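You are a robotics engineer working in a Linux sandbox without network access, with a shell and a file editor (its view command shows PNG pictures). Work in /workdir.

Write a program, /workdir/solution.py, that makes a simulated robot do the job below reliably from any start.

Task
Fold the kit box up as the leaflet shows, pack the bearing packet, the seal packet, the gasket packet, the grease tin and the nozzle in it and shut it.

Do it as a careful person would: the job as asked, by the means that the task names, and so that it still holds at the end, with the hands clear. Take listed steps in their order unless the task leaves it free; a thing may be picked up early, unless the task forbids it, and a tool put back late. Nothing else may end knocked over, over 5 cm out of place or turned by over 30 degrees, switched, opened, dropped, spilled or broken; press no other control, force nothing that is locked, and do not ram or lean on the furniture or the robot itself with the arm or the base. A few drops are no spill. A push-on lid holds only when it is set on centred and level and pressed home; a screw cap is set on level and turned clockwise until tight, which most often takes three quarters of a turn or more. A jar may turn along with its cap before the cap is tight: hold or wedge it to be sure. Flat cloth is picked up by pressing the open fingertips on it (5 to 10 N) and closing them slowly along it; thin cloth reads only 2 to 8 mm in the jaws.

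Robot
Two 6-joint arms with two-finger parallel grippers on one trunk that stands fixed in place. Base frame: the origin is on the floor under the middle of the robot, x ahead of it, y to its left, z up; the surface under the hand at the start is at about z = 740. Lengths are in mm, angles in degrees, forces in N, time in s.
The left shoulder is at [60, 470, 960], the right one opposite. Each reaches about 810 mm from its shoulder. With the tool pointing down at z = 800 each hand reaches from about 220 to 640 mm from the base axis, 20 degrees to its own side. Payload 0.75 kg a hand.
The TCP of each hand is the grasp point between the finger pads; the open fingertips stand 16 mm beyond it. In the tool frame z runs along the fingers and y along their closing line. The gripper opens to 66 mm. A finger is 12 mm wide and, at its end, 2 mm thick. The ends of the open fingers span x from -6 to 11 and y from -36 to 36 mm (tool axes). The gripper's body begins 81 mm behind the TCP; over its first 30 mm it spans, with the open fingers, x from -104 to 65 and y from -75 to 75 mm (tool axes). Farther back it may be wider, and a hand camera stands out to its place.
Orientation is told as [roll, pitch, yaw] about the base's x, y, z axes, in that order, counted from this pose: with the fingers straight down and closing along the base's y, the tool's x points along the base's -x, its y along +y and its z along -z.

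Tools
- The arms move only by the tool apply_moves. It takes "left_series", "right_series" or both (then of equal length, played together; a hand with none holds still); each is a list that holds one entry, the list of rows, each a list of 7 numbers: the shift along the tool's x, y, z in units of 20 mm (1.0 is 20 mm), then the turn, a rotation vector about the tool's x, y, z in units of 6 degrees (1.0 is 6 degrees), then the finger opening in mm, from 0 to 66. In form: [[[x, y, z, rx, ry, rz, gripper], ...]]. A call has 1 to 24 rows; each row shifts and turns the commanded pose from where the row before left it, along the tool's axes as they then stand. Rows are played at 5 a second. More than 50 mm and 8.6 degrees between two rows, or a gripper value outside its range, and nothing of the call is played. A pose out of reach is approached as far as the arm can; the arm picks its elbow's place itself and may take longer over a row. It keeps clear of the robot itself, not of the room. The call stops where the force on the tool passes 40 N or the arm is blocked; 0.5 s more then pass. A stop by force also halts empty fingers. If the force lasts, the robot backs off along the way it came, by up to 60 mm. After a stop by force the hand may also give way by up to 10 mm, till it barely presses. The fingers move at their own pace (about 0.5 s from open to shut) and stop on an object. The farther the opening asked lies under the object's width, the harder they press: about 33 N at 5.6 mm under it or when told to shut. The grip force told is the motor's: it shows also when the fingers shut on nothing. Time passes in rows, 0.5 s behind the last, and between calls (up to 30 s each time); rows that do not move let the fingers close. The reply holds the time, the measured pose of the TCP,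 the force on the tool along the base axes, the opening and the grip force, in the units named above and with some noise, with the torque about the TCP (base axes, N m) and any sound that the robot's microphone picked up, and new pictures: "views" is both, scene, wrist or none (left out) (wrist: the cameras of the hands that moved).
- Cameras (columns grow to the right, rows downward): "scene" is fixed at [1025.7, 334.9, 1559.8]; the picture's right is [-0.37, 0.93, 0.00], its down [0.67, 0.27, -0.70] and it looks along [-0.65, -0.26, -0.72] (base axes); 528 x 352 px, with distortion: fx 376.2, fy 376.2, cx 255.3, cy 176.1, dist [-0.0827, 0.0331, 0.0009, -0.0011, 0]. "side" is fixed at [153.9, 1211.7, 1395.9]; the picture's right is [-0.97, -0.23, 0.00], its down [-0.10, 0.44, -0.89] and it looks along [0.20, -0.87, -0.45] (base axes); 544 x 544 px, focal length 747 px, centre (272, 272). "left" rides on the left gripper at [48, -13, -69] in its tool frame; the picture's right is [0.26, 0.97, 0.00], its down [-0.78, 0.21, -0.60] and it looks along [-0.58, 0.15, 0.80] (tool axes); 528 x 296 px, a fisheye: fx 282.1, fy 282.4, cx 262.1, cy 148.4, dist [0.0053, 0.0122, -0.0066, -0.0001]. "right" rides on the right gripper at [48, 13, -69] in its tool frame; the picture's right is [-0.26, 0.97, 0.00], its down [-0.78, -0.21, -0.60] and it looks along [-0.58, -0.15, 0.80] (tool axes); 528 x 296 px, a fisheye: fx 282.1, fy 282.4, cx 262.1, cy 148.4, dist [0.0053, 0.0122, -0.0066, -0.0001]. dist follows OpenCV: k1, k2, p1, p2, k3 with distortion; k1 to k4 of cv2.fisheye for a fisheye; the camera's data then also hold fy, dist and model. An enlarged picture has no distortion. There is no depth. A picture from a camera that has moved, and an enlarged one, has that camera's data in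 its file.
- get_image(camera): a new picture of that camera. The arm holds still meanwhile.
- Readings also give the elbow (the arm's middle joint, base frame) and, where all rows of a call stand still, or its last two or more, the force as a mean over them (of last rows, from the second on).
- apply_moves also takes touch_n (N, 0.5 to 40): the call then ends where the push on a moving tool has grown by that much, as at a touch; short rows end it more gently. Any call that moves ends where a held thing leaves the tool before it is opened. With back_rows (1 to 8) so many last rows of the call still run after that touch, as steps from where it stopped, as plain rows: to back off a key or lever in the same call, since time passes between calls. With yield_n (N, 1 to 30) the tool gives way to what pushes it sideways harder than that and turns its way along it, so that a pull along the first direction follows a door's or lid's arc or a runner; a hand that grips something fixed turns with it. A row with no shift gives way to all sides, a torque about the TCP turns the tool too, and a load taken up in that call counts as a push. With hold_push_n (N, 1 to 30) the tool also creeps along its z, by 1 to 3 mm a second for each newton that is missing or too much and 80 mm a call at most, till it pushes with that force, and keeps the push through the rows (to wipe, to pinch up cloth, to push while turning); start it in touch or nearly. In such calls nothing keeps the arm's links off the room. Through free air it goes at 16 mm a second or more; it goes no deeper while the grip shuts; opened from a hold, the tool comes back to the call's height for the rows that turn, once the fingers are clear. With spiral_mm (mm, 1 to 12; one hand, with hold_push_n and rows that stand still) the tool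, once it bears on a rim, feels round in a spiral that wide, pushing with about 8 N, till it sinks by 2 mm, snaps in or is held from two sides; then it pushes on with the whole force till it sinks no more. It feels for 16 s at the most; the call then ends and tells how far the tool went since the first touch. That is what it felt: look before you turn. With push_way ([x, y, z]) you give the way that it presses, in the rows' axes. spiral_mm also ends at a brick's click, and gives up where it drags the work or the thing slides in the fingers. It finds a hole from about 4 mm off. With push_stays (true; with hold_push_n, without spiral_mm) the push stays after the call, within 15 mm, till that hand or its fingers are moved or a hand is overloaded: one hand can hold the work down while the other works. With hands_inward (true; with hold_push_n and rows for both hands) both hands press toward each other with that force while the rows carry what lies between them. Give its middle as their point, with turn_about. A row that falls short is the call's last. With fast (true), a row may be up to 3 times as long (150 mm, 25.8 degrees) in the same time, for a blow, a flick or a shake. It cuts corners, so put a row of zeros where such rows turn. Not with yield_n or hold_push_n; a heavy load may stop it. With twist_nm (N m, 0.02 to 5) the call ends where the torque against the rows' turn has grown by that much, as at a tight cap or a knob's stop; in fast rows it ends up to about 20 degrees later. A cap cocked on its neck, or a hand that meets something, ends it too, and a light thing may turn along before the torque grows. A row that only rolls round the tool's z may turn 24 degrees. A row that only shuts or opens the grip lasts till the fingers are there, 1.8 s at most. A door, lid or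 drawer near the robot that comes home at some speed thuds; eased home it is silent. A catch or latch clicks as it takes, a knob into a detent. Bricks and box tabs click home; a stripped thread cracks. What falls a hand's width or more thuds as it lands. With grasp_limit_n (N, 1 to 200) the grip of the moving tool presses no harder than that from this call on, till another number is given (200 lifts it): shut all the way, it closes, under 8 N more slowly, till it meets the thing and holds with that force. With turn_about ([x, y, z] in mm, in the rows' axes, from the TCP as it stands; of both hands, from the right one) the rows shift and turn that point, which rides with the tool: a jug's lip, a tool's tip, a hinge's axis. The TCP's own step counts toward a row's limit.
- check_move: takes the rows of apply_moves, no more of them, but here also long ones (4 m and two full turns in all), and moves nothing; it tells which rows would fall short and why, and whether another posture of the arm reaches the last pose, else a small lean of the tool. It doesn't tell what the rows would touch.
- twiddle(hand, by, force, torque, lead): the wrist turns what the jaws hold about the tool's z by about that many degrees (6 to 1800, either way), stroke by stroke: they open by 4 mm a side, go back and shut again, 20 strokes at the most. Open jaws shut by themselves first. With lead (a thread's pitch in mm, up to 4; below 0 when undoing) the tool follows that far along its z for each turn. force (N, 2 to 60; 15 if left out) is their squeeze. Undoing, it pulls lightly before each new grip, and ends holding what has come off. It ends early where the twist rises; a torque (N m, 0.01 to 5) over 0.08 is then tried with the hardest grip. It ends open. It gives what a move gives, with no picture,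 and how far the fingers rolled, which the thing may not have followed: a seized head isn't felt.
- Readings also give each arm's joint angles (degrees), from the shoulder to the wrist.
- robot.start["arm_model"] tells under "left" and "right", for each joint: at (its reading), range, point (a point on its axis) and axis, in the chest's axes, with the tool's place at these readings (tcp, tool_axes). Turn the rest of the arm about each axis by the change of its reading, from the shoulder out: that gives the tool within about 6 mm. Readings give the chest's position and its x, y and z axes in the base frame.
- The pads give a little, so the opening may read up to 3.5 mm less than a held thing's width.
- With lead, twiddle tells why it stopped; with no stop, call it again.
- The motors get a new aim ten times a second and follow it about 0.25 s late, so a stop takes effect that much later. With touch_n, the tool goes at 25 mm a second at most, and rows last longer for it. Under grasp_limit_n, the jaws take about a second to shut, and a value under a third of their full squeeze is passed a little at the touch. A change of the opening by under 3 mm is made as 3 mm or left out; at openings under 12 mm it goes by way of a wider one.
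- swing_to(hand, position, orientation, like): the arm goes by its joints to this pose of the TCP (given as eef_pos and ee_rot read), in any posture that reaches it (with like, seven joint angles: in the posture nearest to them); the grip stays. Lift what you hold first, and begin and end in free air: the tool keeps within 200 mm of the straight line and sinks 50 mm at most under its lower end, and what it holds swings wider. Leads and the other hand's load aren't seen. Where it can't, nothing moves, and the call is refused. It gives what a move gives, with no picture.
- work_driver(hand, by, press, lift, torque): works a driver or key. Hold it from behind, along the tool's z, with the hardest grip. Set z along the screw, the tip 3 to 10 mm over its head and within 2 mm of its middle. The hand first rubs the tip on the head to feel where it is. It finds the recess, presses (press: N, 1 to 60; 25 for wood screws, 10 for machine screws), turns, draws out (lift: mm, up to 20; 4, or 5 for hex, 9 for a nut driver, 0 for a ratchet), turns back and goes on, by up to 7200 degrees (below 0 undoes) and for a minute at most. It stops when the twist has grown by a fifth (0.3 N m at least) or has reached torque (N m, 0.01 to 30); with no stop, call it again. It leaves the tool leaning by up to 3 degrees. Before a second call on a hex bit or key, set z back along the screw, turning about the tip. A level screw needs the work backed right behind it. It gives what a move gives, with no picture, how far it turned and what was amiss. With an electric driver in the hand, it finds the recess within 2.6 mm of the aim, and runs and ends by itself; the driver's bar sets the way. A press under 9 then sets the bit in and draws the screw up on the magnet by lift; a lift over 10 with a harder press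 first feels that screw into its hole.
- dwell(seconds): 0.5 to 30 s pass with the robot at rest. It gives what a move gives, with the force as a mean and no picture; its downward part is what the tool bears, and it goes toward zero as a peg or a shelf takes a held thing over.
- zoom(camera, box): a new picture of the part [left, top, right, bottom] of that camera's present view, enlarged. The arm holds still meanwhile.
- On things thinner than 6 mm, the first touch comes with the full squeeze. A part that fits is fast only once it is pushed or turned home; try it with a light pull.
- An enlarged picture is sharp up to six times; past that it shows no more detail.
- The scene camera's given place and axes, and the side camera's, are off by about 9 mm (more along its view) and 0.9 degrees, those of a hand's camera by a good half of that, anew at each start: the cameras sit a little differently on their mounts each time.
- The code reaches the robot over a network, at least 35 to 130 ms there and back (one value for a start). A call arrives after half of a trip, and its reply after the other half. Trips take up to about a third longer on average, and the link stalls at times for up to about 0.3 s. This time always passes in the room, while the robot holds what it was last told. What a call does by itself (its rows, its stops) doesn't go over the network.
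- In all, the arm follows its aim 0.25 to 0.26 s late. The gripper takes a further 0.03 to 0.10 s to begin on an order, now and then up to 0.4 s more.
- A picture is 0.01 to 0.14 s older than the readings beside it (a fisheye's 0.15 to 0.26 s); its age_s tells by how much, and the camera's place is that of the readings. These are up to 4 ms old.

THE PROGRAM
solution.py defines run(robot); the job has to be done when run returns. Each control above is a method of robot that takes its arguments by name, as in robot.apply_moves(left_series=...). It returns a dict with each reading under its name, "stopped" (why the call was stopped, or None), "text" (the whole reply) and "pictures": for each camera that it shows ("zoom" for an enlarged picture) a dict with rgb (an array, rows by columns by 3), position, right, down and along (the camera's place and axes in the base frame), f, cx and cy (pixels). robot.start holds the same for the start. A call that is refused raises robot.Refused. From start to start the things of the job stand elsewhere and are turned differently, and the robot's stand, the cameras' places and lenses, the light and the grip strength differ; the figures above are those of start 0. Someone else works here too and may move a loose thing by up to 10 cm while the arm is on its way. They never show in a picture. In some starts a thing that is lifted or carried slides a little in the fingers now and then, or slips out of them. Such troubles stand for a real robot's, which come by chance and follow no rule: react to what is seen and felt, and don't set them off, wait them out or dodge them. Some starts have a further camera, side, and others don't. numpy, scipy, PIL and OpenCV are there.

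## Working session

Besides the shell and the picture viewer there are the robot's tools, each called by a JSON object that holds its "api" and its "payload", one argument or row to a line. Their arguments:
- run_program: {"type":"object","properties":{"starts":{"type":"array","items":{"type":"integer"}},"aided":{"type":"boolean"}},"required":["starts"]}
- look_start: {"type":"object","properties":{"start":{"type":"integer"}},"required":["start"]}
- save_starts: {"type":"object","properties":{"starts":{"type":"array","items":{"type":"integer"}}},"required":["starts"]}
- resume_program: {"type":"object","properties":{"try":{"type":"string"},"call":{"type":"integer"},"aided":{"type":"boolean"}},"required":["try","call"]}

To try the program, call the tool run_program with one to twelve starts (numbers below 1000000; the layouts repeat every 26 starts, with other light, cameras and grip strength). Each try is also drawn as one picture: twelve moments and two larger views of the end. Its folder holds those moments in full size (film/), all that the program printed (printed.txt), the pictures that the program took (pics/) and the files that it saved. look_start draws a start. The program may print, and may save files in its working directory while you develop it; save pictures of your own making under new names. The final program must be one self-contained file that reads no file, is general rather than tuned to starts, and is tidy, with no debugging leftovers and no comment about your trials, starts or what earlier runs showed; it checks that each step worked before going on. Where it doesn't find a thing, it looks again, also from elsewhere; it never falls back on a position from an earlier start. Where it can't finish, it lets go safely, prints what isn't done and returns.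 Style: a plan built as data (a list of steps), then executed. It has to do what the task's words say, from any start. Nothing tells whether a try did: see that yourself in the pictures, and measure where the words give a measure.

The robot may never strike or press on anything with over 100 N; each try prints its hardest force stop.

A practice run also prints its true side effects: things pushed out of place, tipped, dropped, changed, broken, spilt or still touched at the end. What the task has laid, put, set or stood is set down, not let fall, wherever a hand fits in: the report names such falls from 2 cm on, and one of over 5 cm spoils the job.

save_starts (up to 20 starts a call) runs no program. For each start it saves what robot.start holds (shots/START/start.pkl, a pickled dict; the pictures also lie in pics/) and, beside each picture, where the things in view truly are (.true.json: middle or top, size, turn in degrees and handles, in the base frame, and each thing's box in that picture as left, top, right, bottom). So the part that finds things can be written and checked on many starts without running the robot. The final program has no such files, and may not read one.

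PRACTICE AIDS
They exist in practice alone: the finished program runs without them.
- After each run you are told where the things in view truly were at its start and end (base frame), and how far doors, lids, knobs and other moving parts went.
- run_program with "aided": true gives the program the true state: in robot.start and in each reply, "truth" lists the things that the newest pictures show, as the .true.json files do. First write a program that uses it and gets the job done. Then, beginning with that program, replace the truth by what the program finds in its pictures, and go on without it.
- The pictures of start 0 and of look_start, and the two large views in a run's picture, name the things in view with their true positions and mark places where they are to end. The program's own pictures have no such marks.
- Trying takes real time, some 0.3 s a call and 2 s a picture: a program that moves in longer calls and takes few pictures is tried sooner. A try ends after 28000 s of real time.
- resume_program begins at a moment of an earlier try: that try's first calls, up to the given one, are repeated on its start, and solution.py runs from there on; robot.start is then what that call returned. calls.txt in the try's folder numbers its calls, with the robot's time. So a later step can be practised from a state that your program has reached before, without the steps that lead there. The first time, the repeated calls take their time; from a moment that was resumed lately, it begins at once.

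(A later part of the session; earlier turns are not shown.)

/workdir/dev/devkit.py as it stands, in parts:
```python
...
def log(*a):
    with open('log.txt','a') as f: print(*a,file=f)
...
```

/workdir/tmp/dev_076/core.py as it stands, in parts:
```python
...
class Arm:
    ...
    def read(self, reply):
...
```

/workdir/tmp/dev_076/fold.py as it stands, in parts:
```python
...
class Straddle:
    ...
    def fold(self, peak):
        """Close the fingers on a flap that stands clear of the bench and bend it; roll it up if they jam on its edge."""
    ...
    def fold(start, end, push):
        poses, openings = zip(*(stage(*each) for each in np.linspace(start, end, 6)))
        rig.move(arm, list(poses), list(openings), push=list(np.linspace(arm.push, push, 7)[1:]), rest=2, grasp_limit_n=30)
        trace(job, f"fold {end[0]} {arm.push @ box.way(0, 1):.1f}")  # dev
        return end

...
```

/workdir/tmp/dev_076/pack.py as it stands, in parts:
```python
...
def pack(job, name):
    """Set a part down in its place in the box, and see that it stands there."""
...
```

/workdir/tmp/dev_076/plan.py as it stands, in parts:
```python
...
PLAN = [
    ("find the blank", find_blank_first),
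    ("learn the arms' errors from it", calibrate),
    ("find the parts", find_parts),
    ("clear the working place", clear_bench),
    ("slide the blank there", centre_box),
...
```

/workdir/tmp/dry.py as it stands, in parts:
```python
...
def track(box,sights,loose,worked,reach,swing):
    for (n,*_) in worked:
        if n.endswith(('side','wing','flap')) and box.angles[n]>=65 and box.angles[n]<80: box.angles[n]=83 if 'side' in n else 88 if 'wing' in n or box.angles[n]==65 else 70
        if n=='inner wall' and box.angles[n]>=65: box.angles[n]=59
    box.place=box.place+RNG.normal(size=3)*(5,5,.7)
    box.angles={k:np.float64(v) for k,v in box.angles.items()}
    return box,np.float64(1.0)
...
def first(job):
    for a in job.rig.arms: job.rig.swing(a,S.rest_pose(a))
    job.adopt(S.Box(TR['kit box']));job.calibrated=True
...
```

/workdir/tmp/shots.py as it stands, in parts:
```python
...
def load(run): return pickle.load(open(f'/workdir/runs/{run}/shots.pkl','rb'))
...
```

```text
truly, at the start (base frame, mm): kit box middle [399.0, 117.0, 741.0], turned -159.0 degrees; bearing packet middle [358.0, 362.0, 754.0], turned 178.0 degrees; kit box inside top [399.0, 115.0, 743.0], turned -159.0 degrees; seal packet middle [492.0, 478.0, 753.0], turned 31.0 degrees; gasket packet middle [659.0, 321.0, 749.0], turned -19.0 degrees; grease tin middle [343.0, -266.0, 751.0], turned 7.0 degrees; nozzle middle [409.0, -373.0, 755.0], turned -114.0 degrees; kit box right back ear middle [332.0, -20.0, 741.0], turned to 0.0 degrees (shut 90.0, open 0.0); kit box right lid wing middle [378.0, -114.0, 741.0], turned to 0.0 degrees (shut 90.0, open 0.0); kit box back wall middle [436.0, 18.0, 741.0], turned to -0.0 degrees (shut 90.0, open 0.0); kit box lid middle [471.0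, -75.0, 741.0], turned to 0.0 degrees (shut 90.0, open 0.0); kit box right side middle [295.0, 78.0, 741.0], turned to 0.0 degrees (shut 90.0, open 0.0); kit box lid flap middle [504.0, -165.0, 741.0], turned to 0.0 degrees (shut 90.0, open 0.0); kit box left lid wing middle [566.0, -43.0, 741.0], turned to 0.0 degrees (shut 90.0, open 0.0); kit box left back ear middle [538.0, 57.0, 741.0], turned to 0.0 degrees (shut 90.0, open 0.0); kit box left front ear middle [464.0, 256.0, 741.0], turned to -0.0 degrees (shut 90.0, open 0.0)
truly, at the end (base frame, mm): kit box middle [399.0, -8.0, 741.0], turned 178.0 degrees; bearing packet middle [347.0, 12.0, 757.0], turned 176.0 degrees; kit box inside top [399.0, -10.0, 743.0], turned 178.0 degrees; seal packet middle [404.0, 10.0, 756.0], turned -3.0 degrees; gasket packet middle [454.0, 6.0, 752.0], turned -93.0 degrees; grease tin middle [364.0, -43.0, 754.0], turned 65.0 degrees; nozzle middle [425.0, -50.0, 758.0], turned -52.0 degrees; kit box right back ear middle [336.0, -84.0, 765.0], turned to 89.5 degrees (shut 90.0, open 0.0); kit box back wall middle [396.0, -90.0, 765.0], turned to 89.1 degrees (shut 90.0, open 0.0); kit box right front ear middle [344.0, 72.0, 765.0], turned to 89.6 degrees (shut 90.0, open 0.0); kit box wall top middle [402.0, 70.0, 789.0], turned to 82.0 degrees (shut 90.0, open 0.0); kit box front wall middle [402.0, 74.0, 765.0], turned to 89.4 degrees (shut 90.0, open 0.0); kit box inner wall middle [401.0, 66.0, 766.0], turned to 97.0 degrees (shut 90.0, open 0.0); kit box left back ear middle [456.0, -89.0, 765.0], turned to 89.5 degrees (shut 90.0, open 0.0); kit box lid flap middle [401.0, 63.0, 763.0], turned to 86.7 degrees (shut 90.0, open 0.0); kit box left front ear middle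 [459.0, 68.0, 765.0], turned to 89.6 degrees (shut 90.0, open 0.0)
truly, parts that move: kit box right back ear turns from 90 (shut) to 0 (open) degrees: 0 at the start, -22.4 to 167.4 on the way, 89.5 at the end; kit box right lid wing turns from 90 (shut) to 0 (open) degrees: 0 at the start, -0.5 to 154.3 on the way, 87.7 at the end; kit box back wall turns from 90 (shut) to 0 (open) degrees: -0 at the start, -0.1 to 89.1 on the way, 89.1 at the end; kit box lid turns from 90 (shut) to 0 (open) degrees: 0 at the start, -1.3 to 93.4 on the way, 93.4 at the end; kit box right side turns from 90 (shut) to 0 (open) degrees: 0 at the start, -0.1 to 145.8 on the way, 89.5 at the end; kit box lid flap turns from 90 (shut) to 0 (open) degrees: 0 at the start, 0 to 142.2 on the way, 86.7 at the end; kit box left lid wing turns from 90 (shut) to 0 (open) degrees: 0 at the start, 0 to 166.6 on the way, 94.4 at the end; kit box left back ear turns from 90 (shut) to 0 (open) degrees: 0 at the start, -7.9 to 167.4 on the way, 89.5 at the end
The box is folded, packed and shut.

start 41: the program ran to its end; ended at 3071 s after 1434 calls; force stops 0; side effects: none; picture: runs/076_start41/film.png
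truly, at the start (base frame, mm): kit box middle [408.0, 25.0, 741.0], turned -37.0 degrees; bearing packet middle [299.0, 398.0, 754.0], turned -152.0 degrees; kit box inside top [409.0, 26.0, 743.0], turned -37.0 degrees; seal packet middle [346.0, 285.0, 753.0], turned 7.0 degrees; gasket packet middle [464.0, 389.0, 749.0], turned -166.0 degrees; grease tin middle [457.0, -274.0, 751.0], turned 39.0 degrees; nozzle middle [368.0, -249.0, 755.0], turned -167.0 degrees; kit box wall top middle [328.0, -80.0, 741.0], turned to -0.0 degrees (shut 90.0, open 0.0); kit box inner wall middle [312.0, -102.0, 741.0], turned to 0.0 degrees (shut 90.0, open 0.0); kit box front wall middle [344.0, -59.0, 741.0], turned to -0.0 degrees (shut 90.0, open 0.0); kit box right front ear middle [431.0, -127.0, 741.0], turned to -0.0 degrees (shut 90.0, open 0.0); kit box left front ear middle [255.0, 6.0, 741.0], turned to -0.0 degrees (shut 90.0, open 0.0); kit box left lid wing middle [454.0, 252.0, 741.0], turned to 0.0 degrees (shut 90.0, open 0.0); kit box right side middle [495.0, -42.0, 741.0], turned to 0.0 degrees (shut 90.0, open 0.0); kit box left side middle [320.0, 91.0, 741.0], turned to 0.0 degrees (shut 90.0, open 0.0); kit box left back ear middle [383.0, 175.0, 741.0], turned to 0.0 degrees (shut 90.0, open 0.0)
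truly, at the end (base frame, mm): kit box middle [400.0, -2.0, 741.0], turned 3.0 degrees; bearing packet middle [351.0, 11.0, 757.0], turned -88.0 degrees; kit box inside top [400.0, -1.0, 743.0], turned 3.0 degrees; seal packet middle [404.0, 17.0, 756.0], turned 3.0 degrees; gasket packet middle [455.0, 16.0, 752.0], turned 93.0 degrees; grease tin middle [373.0, -41.0, 754.0], turned 96.0 degrees; nozzle middle [431.0, -38.0, 758.0], turned -104.0 degrees; kit box left front ear middle [346.0, -83.0, 765.0], turned to 89.6 degrees (shut 90.0, open 0.0); kit box wall top middle [404.0, -81.0, 789.0], turned to 83.8 degrees (shut 90.0, open 0.0); kit box left back ear middle [336.0, 73.0, 765.0], turned to 89.5 degrees (shut 90.0, open 0.0); kit box front wall middle [404.0, -84.0, 765.0], turned to 89.4 degrees (shut 90.0, open 0.0); kit box back wall middle [396.0, 80.0, 765.0], turned to 89.2 degrees (shut 90.0, open 0.0); kit box inner wall middle [403.0, -77.0, 766.0], turned to 95.3 degrees (shut 90.0, open 0.0); kit box lid flap middle [403.0, -73.0, 763.0], turned to 86.8 degrees (shut 90.0, open 0.0); kit box right back ear middle [457.0, 79.0, 765.0], turned to 89.5 degrees (shut 90.0, open 0.0); kit box right front ear middle [461.0, -78.0, 765.0], turned to 89.6 degrees (shut 90.0, open 0.0)
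truly, parts that move: kit box wall top turns from 90 (shut) to 0 (open) degrees: -0 at the start, -0.4 to 85.3 on the way, 83.8 at the end; kit box inner wall turns from 90 (shut) to 0 (open) degrees: 0 at the start, -0.1 to 154.4 on the way, 95.3 at the end; kit box front wall turns from 90 (shut) to 0 (open) degrees: -0 at the start, -1.5 to 93 on the way, 89.4 at the end; kit box right front ear turns from 90 (shut) to 0 (open) degrees: -0 at the start, -8 to 169.4 on the way, 89.6 at the end; kit box left front ear turns from 90 (shut) to 0 (open) degrees: -0 at the start, -16.6 to 165.4 on the way, 89.6 at the end; kit box left lid wing turns from 90 (shut) to 0 (open) degrees: 0 at the start, 0 to 154.7 on the way, 87.7 at the end; kit box right side turns from 90 (shut) to 0 (open) degrees: 0 at the start, 0 to 140.4 on the way, 89.5 at the end; kit box left side turns from 90 (shut) to 0 (open) degrees: 0 at the start, 0 to 144 on the way, 89.5 at the end
slide the blank there: the box doesn't slide to its working place
The box is folded, packed and shut.

start 43: the program ran to its end; ended at 2379 s after 1056 calls; force stops 2, the hardest at 47 N; side effects: none; picture: runs/076_start43/film.png
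truly, at the start (base frame, mm): kit box middle [476.0, -178.0, 741.0], turned -7.0 degrees; bearing packet middle [448.0, 353.0, 754.0], turned -79.0 degrees; kit box inside top [476.0, -176.0, 743.0], turned -7.0 degrees; seal packet middle [646.0, 195.0, 753.0], turned 106.0 degrees; gasket packet middle [737.0, 253.0, 749.0], turned -147.0 degrees; grease tin middle [371.0, -440.0, 751.0], turned 45.0 degrees; nozzle middle [446.0, -493.0, 755.0], turned 159.0 degrees; kit box left side middle [367.0, -165.0, 741.0], turned to 0.0 degrees (shut 90.0, open 0.0); kit box left front ear middle [354.0, -271.0, 741.0], turned to -0.0 degrees (shut 90.0, open 0.0); kit box front wall middle [464.0, -282.0, 741.0], turned to -0.0 degrees (shut 90.0, open 0.0); kit box wall top middle [461.0, -309.0, 741.0], turned to -0.0 degrees (shut 90.0, open 0.0); kit box left back ear middle [379.0, -61.0, 741.0], turned to 0.0 degrees (shut 90.0, open 0.0); kit box inner wall middle [458.0, -335.0, 741.0], turned to 0.0 degrees (shut 90.0, open 0.0); kit box left lid wing middle [401.0, 41.0, 741.0], turned to 0.0 degrees (shut 90.0, open 0.0); kit box back wall middle [489.0, -73.0, 741.0], turned to -0.0 degrees (shut 90.0, open 0.0); kit box right side middle [586.0, -190.0, 741.0], turned to 0.0 degrees (shut 90.0, open 0.0)
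truly, at the end (base frame, mm): kit box middle [395.0, -1.0, 741.0], turned 0.0 degrees; bearing packet middle [348.0, 15.0, 757.0], turned -91.0 degrees; kit box inside top [395.0, 1.0, 743.0], turned 0.0 degrees; seal packet middle [402.0, 17.0, 756.0], turned 91.0 degrees; gasket packet middle [447.0, 13.0, 752.0], turned -91.0 degrees; grease tin middle [366.0, -38.0, 754.0], turned 135.0 degrees; nozzle middle [420.0, -42.0, 758.0], turned -111.0 degrees; kit box left back ear middle [335.0, 78.0, 765.0], turned to 89.5 degrees (shut 90.0, open 0.0); kit box left front ear middle [338.0, -79.0, 765.0], turned to 89.6 degrees (shut 90.0, open 0.0); kit box wall top middle [396.0, -79.0, 789.0], turned to 85.2 degrees (shut 90.0, open 0.0); kit box back wall middle [395.0, 82.0, 765.0], turned to 87.5 degrees (shut 90.0, open 0.0); kit box front wall middle [396.0, -83.0, 765.0], turned to 89.4 degrees (shut 90.0, open 0.0); kit box inner wall middle [396.0, -75.0, 766.0], turned to 93.9 degrees (shut 90.0, open 0.0); kit box lid flap middle [396.0, -71.0, 763.0], turned to 84.7 degrees (shut 90.0, open 0.0); kit box right back ear middle [455.0, 78.0, 765.0], turned to 89.5 degrees (shut 90.0, open 0.0); kit box right front ear middle [453.0, -79.0, 765.0], turned to 89.6 degrees (shut 90.0, open 0.0)
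truly, parts that move: kit box left side turns from 90 (shut) to 0 (open) degrees: 0 at the start, 0 to 146.6 on the way, 89.7 at the end; kit box left front ear turns from 90 (shut) to 0 (open) degrees: -0 at the start, -23.9 to 168.2 on the way, 89.6 at the end; kit box front wall turns from 90 (shut) to 0 (open) degrees: -0 at the start, -3.7 to 92.7 on the way, 89.4 at the end; kit box wall top turns from 90 (shut) to 0 (open) degrees: -0 at the start, -0.3 to 86.7 on the way, 85.2 at the end; kit box left back ear turns from 90 (shut) to 0 (open) degrees: 0 at the start, -24.3 to 166.3 on the way, 89.5 at the end; kit box inner wall turns from 90 (shut) to 0 (open) degrees: 0 at the start, -0.1 to 154.5 on the way, 93.9 at the end; kit box left lid wing turns from 90 (shut) to 0 (open) degrees: 0 at the start, 0 to 161.8 on the way, 89.1 at the end; kit box back wall turns from 90 (shut) to 0 (open) degrees: -0 at the start, -1.4 to 87.5 on the way, 87.5 at the end
The box is folded, packed and shut.
```

```bash
cd /workdir
for s in 26 27 28 30 31 33 35 36 38 39 41 43; do echo "--- $s"; grep -E "TROUBLE|REFUSED|tight|!!" runs/076_start$s/log.txt | cut -c1-170; awk '/^== 24/{p=1} p' runs/076_start$s/log.txt | grep -E "entered|pressed|left|lid " | sed -E 's/ g[0-9.]+//g; s/ w[0-9.]+//g' | cut -c1-90 | tr '\n' ';'; echo; done
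```

```text
--- 26
   !! 135 stopped in row 4 (left hand): the held thing left the tool; the commanded pose is now the measured one
   !! 154 stopped in row 15 (left hand): the held thing left the tool; the commanded pose is now the measured one
   !! 569 stopped in row 8 (left hand): the held thing left the tool; the commanded pose is now the measured one
   !! 592 heard: click, click
   !! 617 stopped in row 16 (right hand): the force on the tool passed its limit at 40 N (the readings are from after the stop); t
   !! 685 stopped in row 3 (right hand): the held thing left the tool; the commanded pose is now the measured one
   !! 704 stopped in row 14 (right hand): the force on the tool passed its limit at 51 N (the readings are from after the stop); t
939  ~ entered l [-15  62  53] e[0 0 0] r [-25  35  78] e[ 0 -3 -2];940  ~ left l [-18 125  85] e[-3  0  0] r [-23  40  70] e[ 2 -1  1];   lid 0.88 -3.0;
--- 27
   !! 174 stopped in row 16 (left hand): the held thing left the tool; the commanded pose is now the measured one
   !! 193 stopped in row 15 (left hand): the held thing left the tool; the commanded pose is now the measured one
   !! 611 stopped in row 8 (left hand): the held thing left the tool; the commanded pose is now the measured one
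   !! 631 heard: click, click
   !! 655 stopped in row 16 (right hand): the force on the tool passed its limit at 40 N (the readings are from after the stop); t
   !! 693 stopped in row 3 (right hand): the held thing left the tool; the commanded pose is now the measured one
   !! 762 stopped in row 3 (right hand): the held thing left the tool; the commanded pose is now the measured one
   !! 782 stopped in row 14 (right hand): the force on the tool passed its limit at 46 N (the readings are from after the stop); t
   !! 1036 stopped in row 11 (right hand): the held thing left the tool; the commanded pose is now the measured one
TROUBLE 1036 pack the grease tin - Failed('the grease tin has slipped from the fingers') []
1117  ~ entered l [-15  62  52] e[ 0  0 -1] r [-24  37  79] e[ 1 -1 -1];1118  ~ left l [-16 124  85] e[-1 -1  0] r [-23  42  72] e[2 1 3];   lid 0.88 -3.0;
--- 28
   !! 157 stopped in row 16 (left hand): the held thing left the tool; the commanded pose is now the measured one
   !! 158 stopped in row 1 (left hand): the held thing left the tool; the commanded pose is now the measured one
   !! 674 heard: click, click
   !! 787 stopped in row 14 (right hand): the force on the tool passed its limit at 54 N (the readings are from after the stop); t
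1037  ~ entered l [-14  62  54] e[1 0 1] r [-25  39  81] e[0 0 0];1038  ~ left l [-17 124  86] e[-2 -1  1] r [-23  43  72] e[2 2 4];   lid 0.89 -3.0;
--- 30
   !! 219 stopped in row 4 (left hand): the held thing left the tool; the commanded pose is now the measured one
   !! 543 stopped in row 3 (left hand): the held thing left the tool; the commanded pose is now the measured one
   !! 683 heard: click, click
   !! 838 stopped in row 14 (right hand): the force on the tool passed its limit at 49 N (the readings are from after the stop); t
   !! 854 stopped in row 16 (right hand): the force on the tool passed its limit at 40 N (the readings are from after the stop); t
1101  ~ entered l [-13  62  55] e[2 0 2] r [-24  38  80] e[ 1  0 -1];1102  ~ left l [-14 123  86] e[ 1 -2  1] r [-23  43  71] e[2 2 3];   lid 0.87 -3.0;
--- 31
   !! 618 heard: click, click
   !! 725 stopped in row 14 (right hand): the force on the tool passed its limit at 48 N (the readings are from after the stop); t
1022  ~ entered l [-17  62  53] e[-2  0  0] r [-23  36  80] e[ 2 -2 -1];1023  ~ left l [-19 125  83] e[-4  0 -2] r [-22  40  70] e[ 3 -1  1];   lid 0.86 -3.0;
--- 33
TROUBLE 332 fold the far side up - Failed("the box can't be made out") []
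   !! 569 stopped in row 4 (left hand): the force on the tool passed its limit at 40 N (the readings are from after the stop); the
   !! 940 heard: click, click
   !! 965 stopped in row 4 (right hand): the force on the tool passed its limit at 40 N (the readings are from after the stop); th
   !! 1089 stopped in row 14 (right hand): the force on the tool passed its limit at 49 N (the readings are from after the stop); t
TROUBLE 1257 pack the seal packet - Failed('a finger has come down on the seal packet') ['set_aside:2155']
1420  ~ entered l [-16  64  53] e[-1  2  0] r [-22  39  80] e[ 3  0 -1];1421  ~ left l [-19 124  88] e[-4 -1  3] r [-20  43  71] e[5 2 2];   lid 0.69 -3.0;
--- 35
   !! 86 stopped in row 2 (left hand): the held thing left the tool; the commanded pose is now the measured one
   !! 213 stopped in row 6 (left hand): the held thing left the tool; the commanded pose is now the measured one
   !! 417 stopped in row 3 (left hand): the held thing left the tool; the commanded pose is now the measured one
   !! 561 heard: click, click
   !! 672 stopped in row 13 (right hand): the force on the tool passed its limit at 47 N (the readings are from after the stop); t
938  ~ entered l [-15  64  51] e[ 0  2 -2] r [-26  39  79] e[-1  0 -2];939  ~ left l [-18 124  85] e[-3 -1  0] r [-26  43  68] e[-1  2  0];   lid 0.76 -2.0;
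--- 36
   !! 95 stopped in row 6 (right hand): the held thing left the tool; the commanded pose is now the measured one
TROUBLE 95 clear the working place - Failed('the grease tin has slipped from the fingers') ['set_aside:2162']
   !! 328 stopped in row 5 (left hand): the held thing left the tool; the commanded pose is now the measured one
   !! 541 stopped in row 3 (left hand): the held thing left the tool; the commanded pose is now the measured one
   !! 659 stopped in row 9 (left hand): the held thing left the tool; the commanded pose is now the measured one
   !! 698 heard: click, click
   !! 722 stopped in row 16 (right hand): the force on the tool passed its limit at 40 N (the readings are from after the stop); t
   !! 810 stopped in row 11 (right hand): the force on the tool passed its limit at 44 N (the readings are from after the stop); t
   !! 829 stopped in row 13 (right hand): the force on the tool passed its limit at 51 N (the readings are from after the stop); t
1055  ~ entered l [-15  62  53] e[0 0 0] r [-23  39  83] e[2 0 2];1056  ~ left l [-16 124  86] e[-1 -1  1] r [-22  43  73] e[3 2 5];   lid 0.81 -3.0;
--- 38
   !! 150 stopped in row 2 (left hand): the held thing left the tool; the commanded pose is now the measured one
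   !! 623 heard: click, click
   !! 742 stopped in row 14 (right hand): the force on the tool passed its limit at 51 N (the readings are from after the stop); t
   !! 760 stopped in row 3 (right hand): the force on the tool passed its limit at 40 N (the readings are from after the stop); th
993  ~ entered l [-14  63  52] e[ 1  1 -1] r [-24  39  80] e[1 0 0];994  ~ left l [-18 125  84] e[-3  0 -1] r [-23  43  71] e[2 2 2];   lid 0.85 -3.0;
--- 39
   !! 671 heard: click, click
   !! 811 stopped in row 14 (right hand): the force on the tool passed its limit at 55 N (the readings are from after the stop); t
   !! 841 stopped in row 15 (right hand): the held thing left the tool; the commanded pose is now the measured one
1080  ~ entered l [-16  63  52] e[-1  1 -1] r [-24  35  78] e[ 1 -3 -2];1081  ~ left l [-18 125  83] e[-3  0 -2] r [-23  40  71] e[ 2 -1  2];   lid 0.86 -3.0;
--- 41
TROUBLE 295 slide the blank there - Failed("the box doesn't slide to its working place") []
   !! 365 stopped in row 4 (right hand): the held thing left the tool; the commanded pose is now the measured one
   !! 961 heard: click, click
   !! 1076 stopped in row 3 (left hand): the held thing left the tool; the commanded pose is now the measured one
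   !! 1181 stopped in row 5 (left hand): the held thing left the tool; the commanded pose is now the measured one
1419  ~ entered r [-14  63  51] e[ 1  1 -2] l [-24  38  79] e[ 1  0 -1];1420  ~ left r [-18 124  83] e[-3 -1 -2] l [-23  42  70] e[2 1 1];   lid 0.86 -3.0;
--- 43
   !! 140 stopped in row 4 (right hand): the held thing left the tool; the commanded pose is now the measured one
   !! 255 stopped in row 5 (right hand): the held thing left the tool; the commanded pose is now the measured one
   !! 473 stopped in row 14 (right hand): the held thing left the tool; the commanded pose is now the measured one
   !! 582 heard: click, click
   !! 607 stopped in row 16 (left hand): the force on the tool passed its limit at 40 N (the readings are from after the stop); th
   !! 680 stopped in row 14 (left hand): the force on the tool passed its limit at 47 N (the readings are from after the stop); th
   !! 715 stopped in row 5 (left hand): the held thing left the tool; the commanded pose is now the measured one
1041  ~ entered r [-14  62  54] e[1 0 1] l [-25  38  79] e[ 0  0 -1];1042  ~ left r [-16 123  87] e[-1 -2  2] l [-24  43  71] e[1 2 2];   lid 0.84 -3.0;
```

```bash
cd /workdir; for s in 28 31; do echo "--- $s"; awk '/^== 21/{p=1} /^== 22/{p=0} p' runs/076_start$s/log.txt | cut -c1-130; ls runs/076_start$s/pics | grep png | tail -12 | tr '\n' ' '; done; cat tmp/mont.py
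```

```text
--- 28
== 21 @932 1953s pack the gasket packet
934 see gask [324 310 114] 0.95
936 see gask [324 309 114] 0.96
   down gasket packet [-2.4  2.1 -0.9]
   took gasket packet 52.0 50.9 6.9 tilt 0
   carry 24 top 66 tilt 4
   set gasket packet [ 2.6 -2.1  4.3] 50.9 7.4
964 look l [398.   3.  -2.] 0.83
   scores 0.91 0.58 0.71
964 see gask [454  14 174] 0.91
939_right.png 942_right.png 947_left.png 949_left.png 969_left.png 971_left.png 974_left.png 977_left.png 979_left.png 994_left.png 996_left.png 999_left.png --- 31
== 21 @907 1844s pack the gasket packet
909 see gask [367 350  72] 0.97
911 see gask [343 297  75] 0.9
913 see gask [343 297  75] 0.95
915 see gask [344 297  75] 0.94
   down gasket packet [-2.4  0.8 -1.4]
   took gasket packet 52.0 51.0 7.2 tilt 0
   carry 22 top 66 tilt 2
   set gasket packet [ 0.4 -0.   0.5] 51.0 8.0
941 look l [397.   2.  -1.] 0.76
   scores 0.83 0.79 0.7
941 see gask [455  18 177] 0.83
925_left.png 928_left.png 930_left.png 948_left.png 950_left.png 968_left.png 970_left.png 973_left.png 976_left.png 978_left.png 980_left.png 982_left.png import sys,cv2,numpy as np
out=sys.argv[1]; nc=int(sys.argv[2]); sc=float(sys.argv[3]); fs=sys.argv[4:]
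ims=[]
for f in fs:
    im=cv2.imread(f)
    if sc<0: im=im[::-1,::-1].copy()
    im=cv2.resize(im,None,fx=abs(sc),fy=abs(sc),interpolation=cv2.INTER_AREA if abs(sc)<1 else cv2.INTER_CUBIC)
    cv2.putText(im,f.split('/')[-1][:-4],(3,12),0,0.45,(0,255,255),1)
    ims.append(im)
H=max(i.shape[0] for i in ims);W=max(i.shape[1] for i in ims)
nr=(len(ims)+nc-1)//nc
M=np.zeros((nr*H,nc*W,3),np.uint8)
for k,im in enumerate(ims):
    M[k//nc*H:k//nc*H+im.shape[0],k%nc*W:k%nc*W+im.shape[1]]=im
cv2.imwrite(out,M)
```

```bash
cd /workdir; python3 - <<'E'
import pickle,re,cv2,numpy as np,glob
fs=[]
for s in (28,31,33,27):
    n=int(re.search(r'== 24 @(\d+)',open(f'runs/076_start{s}/log.txt').read()).group(1))
    shots=[x for x in pickle.load(open(f'runs/076_start{s}/shots.pkl','rb')) if x[0]!='look']
    a=[x for x in shots if x[0]<n][-2]; b=shots[-1]
    for tag,x in (('packed',a),('shut',b)):
        f=f'tmp/e{s}_{tag}.png';open(f,'wb').write(cv2.imencode('.png',cv2.imdecode(x[3],1)[...,::-1])[1]);fs.append(f)
print(' '.join(fs))
E
python3 tmp/mont.py tmp/m3.png 4 0.8 tmp/e28_packed.png tmp/e31_packed.png tmp/e33_packed.png tmp/e27_packed.png tmp/e28_shut.png tmp/e31_shut.png tmp/e33_shut.png tmp/e27_shut.png
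```

```text
tmp/e28_packed.png tmp/e28_shut.png tmp/e31_packed.png tmp/e31_shut.png tmp/e33_packed.png tmp/e33_shut.png tmp/e27_packed.png tmp/e27_shut.png
```

View /workdir/tmp/m3.png

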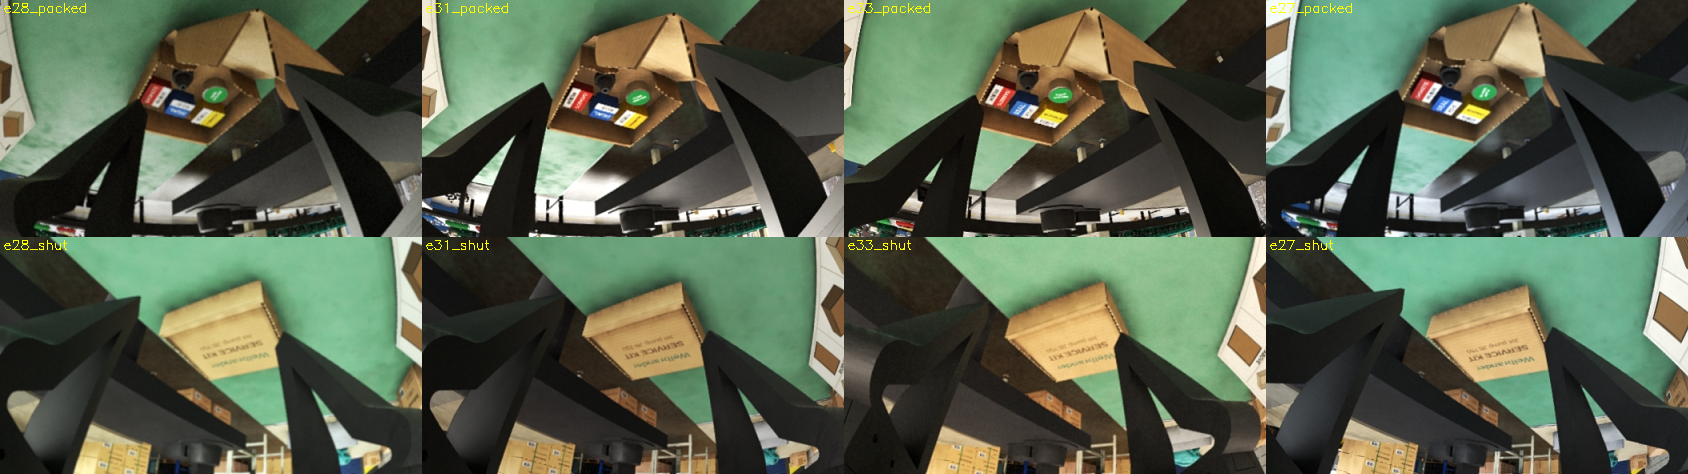

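```bash
cd /workdir; sed -n 136,293p dev/fold.py
```

```text
class Straddle:
    """A hand over a crease: one fingertip presses the panel inside it, the other works the flap.

    The hand rolls about the pressing fingertip, which stands 'inside' mm from the crease."""

    def __init__(self, rig, arm, box, name):
        (_, point, out, _), (eye, along) = PANELS[name], STANCES[name]
        self.rig, self.arm, self.eye, self.out = rig, arm, box.way(*eye), box.way(*out)
        self.crease = box.at(*point) + along * self.eye
        self.width, self.angle = FLAP_WIDTH[name.split()[-1]], max(box.angles[name], 0)
        self.press = float(np.clip(25 + 11 * self.out @ arm.away(self.crease), 17, 33 if self.angle < 5 else 26))
        self.inside = self.bias = 0.0
        self.slant = min([*range(0, 25, 2), -4, -8], key=self.strain)

    def strain(self, slant):
        """How hard a whole stroke is for the arm if the hand also leans along the crease by 'slant'."""
        self.slant = slant
        stroke = [self.pose(roll, 66 - 0.7 * roll).shifted(-(5 + roll * (10 + self.angle / 2) / 38) * self.out) for roll in (0, 14, 26, 38)]
        return max(self.arm.strain([self.pose(0, 66, HOVER).shifted(-5 * self.out)] + stroke), 0.7)

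    def pose(self, roll, opening, height=CARD):
        c, s = cos_sin(roll + self.bias)
        tip = self.crease - self.inside * self.out + height * EZ
        axes = tool_axes(leaning(self.out, roll + self.bias) - np.tan(np.radians(self.slant)) * self.eye, self.eye)
        return placed(tip + (c * self.out + s * EZ) * opening / 2, axes, TIP + 4.8 * np.sign(self.slant) * EX)

    def edge(self, roll, angle):
        """The flap's outer corner, across the jaws and up the fingers from the pressing fingertip."""
        (c, s), (cr, sr) = cos_sin(angle), cos_sin(roll)
        corner = vec(self.inside + self.width * c + s * CARD / 2, self.width * s - (1 + c) * CARD / 2)
        return corner @ (cr, sr), corner @ (-sr, cr)

    def opening(self, roll, angle):
        """The opening at which the outer finger holds the flap at this angle."""
        across, up = self.edge(roll, angle)
        at_edge = across - np.tan(np.radians(RECESS)) * max(up, 0)
        if angle < roll + 80:
            return at_edge
        c, s = cos_sin(angle)
        return max(at_edge, (self.inside * s + CARD / 2 * (1 + c)) / max(cos_sin(angle - roll)[1], 0.05))

    def carried(self, roll):
        """The stage at this roll while the flap's edge doesn't slide on the finger."""
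        angles = np.arange(self.angle, 110)
        angle = np.interp(self.edge(LEVEL, self.angle)[1], [self.edge(roll, a)[1] for a in angles], angles)
        return roll, self.opening(roll, angle)

    def go(self, stages, press, grip=None, lead=0.0, **options):
        """Move through (roll, opening) stages; the fingers are told 'grip', or 'lead' mm less than the opening. False if cut short."""
        grips = [float(np.clip(opening - lead, 0, 66)) for _, opening in stages] if grip is None else grip
        try:
            return self.rig.move(self.arm, [self.pose(*stage) for stage in stages], grips, 8, 4.5, -press * EZ, **options)
        except Failed:
            return False

    def land(self, span, press):
        """Come down astride the flap, its edge 'span' mm from the pressing fingertip."""
        self.inside = min(span - self.opening(LEVEL, max(self.angle - 3, 0)), self.width + 1)
        self.rig.travel(self.arm, self.pose(0, 66, HOVER), 66)
        self.rig.move(self.arm, self.pose(LEVEL, 66, 10), 66)
        self.rig.settle(self.arm, 1.5)
        return self.go([(LEVEL, 66)], 0) and self.go([(LEVEL, 66)], press)

    def leave(self):
        """Ease the press, open the fingers about the pressing one, roll back and rise."""
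        width, along = self.arm.width, self.arm.target().R[:, 2]
        roll = np.degrees(np.arctan2(along @ self.out, -along[2])) - self.bias
        self.inside -= (self.arm.pose().p - self.pose(roll, width).p) @ self.out
        self.go([(roll, width)], 9, lead=1)
        self.go([(roll, opening) for opening in np.linspace(width, 66, int((66 - width) / 4) + 2)[1:]] + [(0, 66)], 9)
        self.rig.move(self.arm, [self.pose(0, 66), self.pose(0, 66, HOVER)], 66)

    def catch(self):
        """Close the fingers on the flap's edge. If they miss it, roll toward the finger that slid and try again."""
        for _ in range(4):
            if not self.go([self.carried(LEVEL)], self.press, 46, rest=5, grasp_limit_n=9):
                return False
            if self.arm.width > 53:
                return True
            slid = (self.arm.pose().p - self.pose(LEVEL, self.arm.width).p) @ self.out
            log("   missed", round(self.bias, 1), self.arm.width, "slid", round(slid))  # dev
            self.go([(LEVEL, 66)], 9, rest=2)
            self.bias += 1.4 if slid > 11 else -1.4
            self.go([(LEVEL, 66)], self.press)
        return False

    def lift(self, squeeze, peak):
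        """Catch the edge of a low flap and roll it up as far as the arm reaches; bend it on if it yields to the squeeze."""
        arm = self.arm
        if self.land(63, self.press) and self.catch():
            caught = arm.width  # dev
            breaking = [self.carried(roll) for roll in np.r_[-2, -2, np.arange(-1, 16, 1.5)]]
            if self.go(breaking, self.press, arm.width - 12, grasp_limit_n=squeeze):
                if arm.squeeze > 3:
                    stages = [self.carried(roll) for roll in np.arange(16, 47, 2.0)]
                    stages = [stage for stage in stages if arm.solve(self.pose(*stage).shifted(-12 * self.out)) is not None]
                    self.go(stages or breaking[-1:], self.press, arm.width - 16, grasp_limit_n=10)
                elif self.angle > 18:
                    self.bend((15, self.angle + 30), peak)
            log("   lift", self.slant, squeeze, round(self.press), "caught", caught, "end", arm.width, arm.squeeze)  # dev
        self.leave()

    def bend(self, start, peak):
        """Close the fingers from a roll and an angle of the flap till that is bent to 'peak', or as far as the jaws allow."""
        peak = min(peak, 62 + 3 * self.inside)
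        way = np.r_[np.linspace(start, (33, peak - 22), 10)[1:], np.linspace((33, peak - 22), (29, peak), 5)[1:]]
        self.go([(roll, self.opening(roll, angle)) for roll, angle in way], min(self.press, 22), lead=6, rest=2, grasp_limit_n=30)

    def fold(self, peak):
        """Close the fingers on a flap that stands clear of the bench and bend it; roll it up if they jam on its edge."""
        press = min(self.press, 22)
        if self.land(62, press):
            way = np.linspace((LEVEL, self.angle), (LEVEL, self.angle + 22), 5)
            stages = [(roll, self.opening(roll, angle)) for roll, angle in way]
            if self.go(stages, press, lead=2, rest=1, grasp_limit_n=16):
                if self.arm.width < stages[-1][1] + 5:
                    self.bend(way[-1], peak)
                else:
                    self.go([self.carried(roll) for roll in np.arange(0, 45, 2.0)], press, self.arm.width - 10, grasp_limit_n=10)
            log("   fold", round(self.inside), round(peak), "end", self.arm.width, self.arm.squeeze)  # dev
        self.leave()


def raise_flap(job, name, peak, enough):
    """Work a flap that lies on the bench, stroke by stroke, till it rests at 'enough' degrees."""
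    arm, stalls = job.aft if PANELS[name][0] == "lid" else job.fore, 0
    for _ in range(10):
        before = job.box.angles[name]
        if before >= enough - 2 * min(stalls, 3):
            return
        centre_box(job, arm)
        job.make_way(arm)
        hand = Straddle(job.rig, arm, job.box, name)
        if before < 28:
            job.expect({name: before + 15}, *([{name: 62}] if before > 18 else []))
            hand.lift(SQUEEZES[stalls % len(SQUEEZES)], peak)
        else:
            job.expect({name: max(before, 65)})
            hand.fold(peak)
        job.look(arm)
        stalls += job.box.angles[name] < before + 5
    if job.box.angles[name] < enough - 6:
        raise Failed(f"the {name} doesn't stay up")


def pinch(rig, arm, grasp, opening, squeeze, back=50):
    """Come in along the fingers and shut them on the card."""
    rig.travel(arm, grasp.shifted(-back * grasp.R[:, 2]), opening)
    rig.move(arm, grasp, pace=12)
    rig.move(arm, grasp, 0, rest=2, grasp_limit_n=squeeze)
    log("   pinch", arm.width, arm.squeeze)  # dev


def unpinch(rig, arm, opening, back=50):
    here = arm.target()
    rig.move(arm, here, opening, rest=1)
    rig.move(arm, here.shifted(-back * here.R[:, 2]))
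```

```bash
cd /workdir; for s in 26 39; do echo "--- $s"; awk '/^== 15/{p=1} /^== 18/{p=0} p' runs/076_start$s/log.txt | cut -c1-140; done; grep -E "^(70[2-5]|617)\b" runs/076_start26/calls.txt | cut -c1-300
```

```text
--- 26
== 15 @607 1340s crease the lid flap
   !! 617 stopped in row 16 (right hand): the force on the tool passed its limit at 40 N (the readings are from after the stop); t
   lift 0 11 20 caught 60.1 end 42.2 0.0
626 look r [396.   3.  -0.] 0.95 FL=33
   fold 30 132 end 18.0 0.0
643 look r [395.   2.  -1.] 0.95 FL=76
== 16 @644 1405s crease the near wing
   lift 0 11 17 caught 58.0 end 47.1 8.4
660 look r [406.   6.   2.] 0.97 Nw=32
   fold 30 162 end 12.4 11.4
675 look r [409.   4.   2.] 0.96 Nw=82
   fold 40 162 end 9.9 0.0
   !! 685 stopped in row 3 (right hand): the held thing left the tool; the commanded pose is now the measured one
694 look r [409.   3.   2.] 0.95 Nw=98
== 17 @695 1498s crease the far wing
   !! 704 stopped in row 14 (right hand): the force on the tool passed its limit at 51 N (the readings are from after the stop); t
   lift 0 11 33 caught 59.8 end 45.3 0.5
713 look r [400.   3.  -0.] 0.96 Fw=30
   fold 29 162 end 9.9 2.5
727 look r [383.  -0.  -1.] 0.95 Fw=59
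   fold 40 162 end 11.8 11.7
741 look r [383.  -1.  -2.] 0.96 Fw=91
--- 39
== 15 @683 1461s crease the lid flap
   lift 0 11 20 caught 63.5 end 46.7 9.3
701 look r [387.  -1.   3.] 0.91 FL=36
   fold 31 132 end 19.0 0.1
717 look r [390.  -2.   2.] 0.92 FL=77
== 16 @718 1527s crease the near wing
   missed 0.0 48.4 slid 12
   lift 0 11 17 caught 54.1 end 41.6 0.1
738 look r [389.  -6.   2.] 0.92 Nw=0
   missed 0.0 47.9 slid 12
   missed 1.4 52.6 slid 9
   missed 0.0 48.6 slid 13
   missed 1.4 52.6 slid 10
765 look r [385.  -7.   2.] 0.91 Nw=1
   lift 0 30 17 caught 61.8 end 45.2 8.7
783 look r [401.  -2.   3.] 0.92 Nw=31
   fold 30 162 end 12.6 9.6
800 look r [403.  -5.   2.] 0.92 Nw=85
== 17 @801 1653s crease the far wing
   !! 811 stopped in row 14 (right hand): the force on the tool passed its limit at 55 N (the readings are from after the stop); t
   lift 0 11 33 caught 62.0 end 49.9 1.6
820 look r [398.  -5.   1.] 0.94 Fw=31
   fold 30 162 end 12.4 3.0
834 look r [397.  -6.  -1.] 0.93 Fw=75
   !! 841 stopped in row 15 (right hand): the held thing left the tool; the commanded pose is now the measured one
   fold 40 162 end 10.0 30.5
851 look r [399.  -6.  -2.] 0.93 Fw=95
617 1363.7 s apply_moves
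702 1549.4 s apply_moves
703 1552.9 s apply_moves
704 1556.3 s apply_moves
705 1558.0 s apply_moves
```

```bash
cd /workdir; cat > dev/final.sh <<'E'
#!/bin/bash
# builds the tidy program: all parts but devkit, without the lines marked '# dev'
cd /workdir; cat dev/head.py dev/core.py dev/box.py dev/vision.py dev/track.py dev/parts.py dev/job.py dev/calib.py dev/fold.py dev/pack.py dev/plan.py | grep -v '# dev$' > solution.py; python3 -m py_compile solution.py
E
chmod +x dev/final.sh
cat > dev/head.py <<'E'
"""Fold the kit box, pack the five parts in it and shut it.

The hands' cameras follow the box as a model of hinged panels, and the flat blank serves to learn the arms' errors.
Folded card springs back, so each crease is bent past its place first. PLAN, at the end, lists the steps;
each one looks at its result and is tried again after a mishap."""

E
dev/final.sh; wc -l solution.py
grep -nE "log\(|log_|trace\(|keep_shot|pickle|open\(|truth|dev\b|TODO|start [0-9]|run [0-9]|print\(" solution.py
python3 - <<'E'
import ast,builtins,collections,re
src=open('solution.py').read();t=ast.parse(src)
defs={};
for n in t.body:
    if isinstance(n,(ast.FunctionDef,ast.ClassDef)): defs[n.name]=n
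    elif isinstance(n,ast.Assign):
        for x in ast.walk(n):
            if isinstance(x,ast.Name) and isinstance(x.ctx,ast.Store): defs[x.id]=n
    elif isinstance(n,(ast.Import,ast.ImportFrom)):
        for a in n.names: defs[a.asname or a.name]=n
loads=collections.Counter(x.id for x in ast.walk(t) if isinstance(x,ast.Name) and isinstance(x.ctx,ast.Load))
attrs=collections.Counter(x.attr for x in ast.walk(t) if isinstance(x,ast.Attribute) and isinstance(x.ctx,ast.Load))
print('unused top',[k for k in defs if not loads[k]])
print('unused methods',[f.name for c in t.body if isinstance(c,ast.ClassDef) for f in c.body if isinstance(f,ast.FunctionDef) and not attrs[f.name] and not f.name.startswith('__')])
print('unused attrs',{x.attr for x in ast.walk(t) if isinstance(x,ast.Attribute) and isinstance(x.ctx,ast.Store) and not attrs[x.attr]})
import symtable
def walk(s):
    for y in s.get_symbols():
        if y.is_global() and y.is_referenced() and y.get_name() not in defs and not hasattr(builtins,y.get_name()): print('UNDEFINED',s.get_name(),y.get_name())
    for c in s.get_children(): walk(c)
walk(symtable.symtable(src,'s','exec'))
for f in ast.walk(t):
    if isinstance(f,ast.FunctionDef):
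        st={x.id for x in ast.walk(f) if isinstance(x,ast.Name) and isinstance(x.ctx,ast.Store)}|{a.arg for a in f.args.args}
        ld={x.id for x in ast.walk(f) if isinstance(x,ast.Name) and isinstance(x.ctx,ast.Load)}
        u=st-ld-{'_','self'}
        if u: print('unused local',f.name,u)
print('long lines',[i+1 for i,l in enumerate(src.split('\n')) if len(l)>140]);print('blank runs',[src[:m.start()].count('\n')+1 for m in re.finditer(r'\n\n\n\n',src)])
E
grep -n "#" solution.py | grep -v "# -----"
```

```text
2249 solution.py
734:        light = np.log(red + green + 40)
2238:            print(f"{words}: {trouble}")
2247:            print("Not done: " + "; ".join(words for words, *_ in PLAN[number:]))
2249:    print("The box is folded, packed and shut.")
unused top ['run']
unused methods []
unused attrs set()
unused local calibrate {'misses'}
long lines [732, 974, 1684]
blank runs []
```

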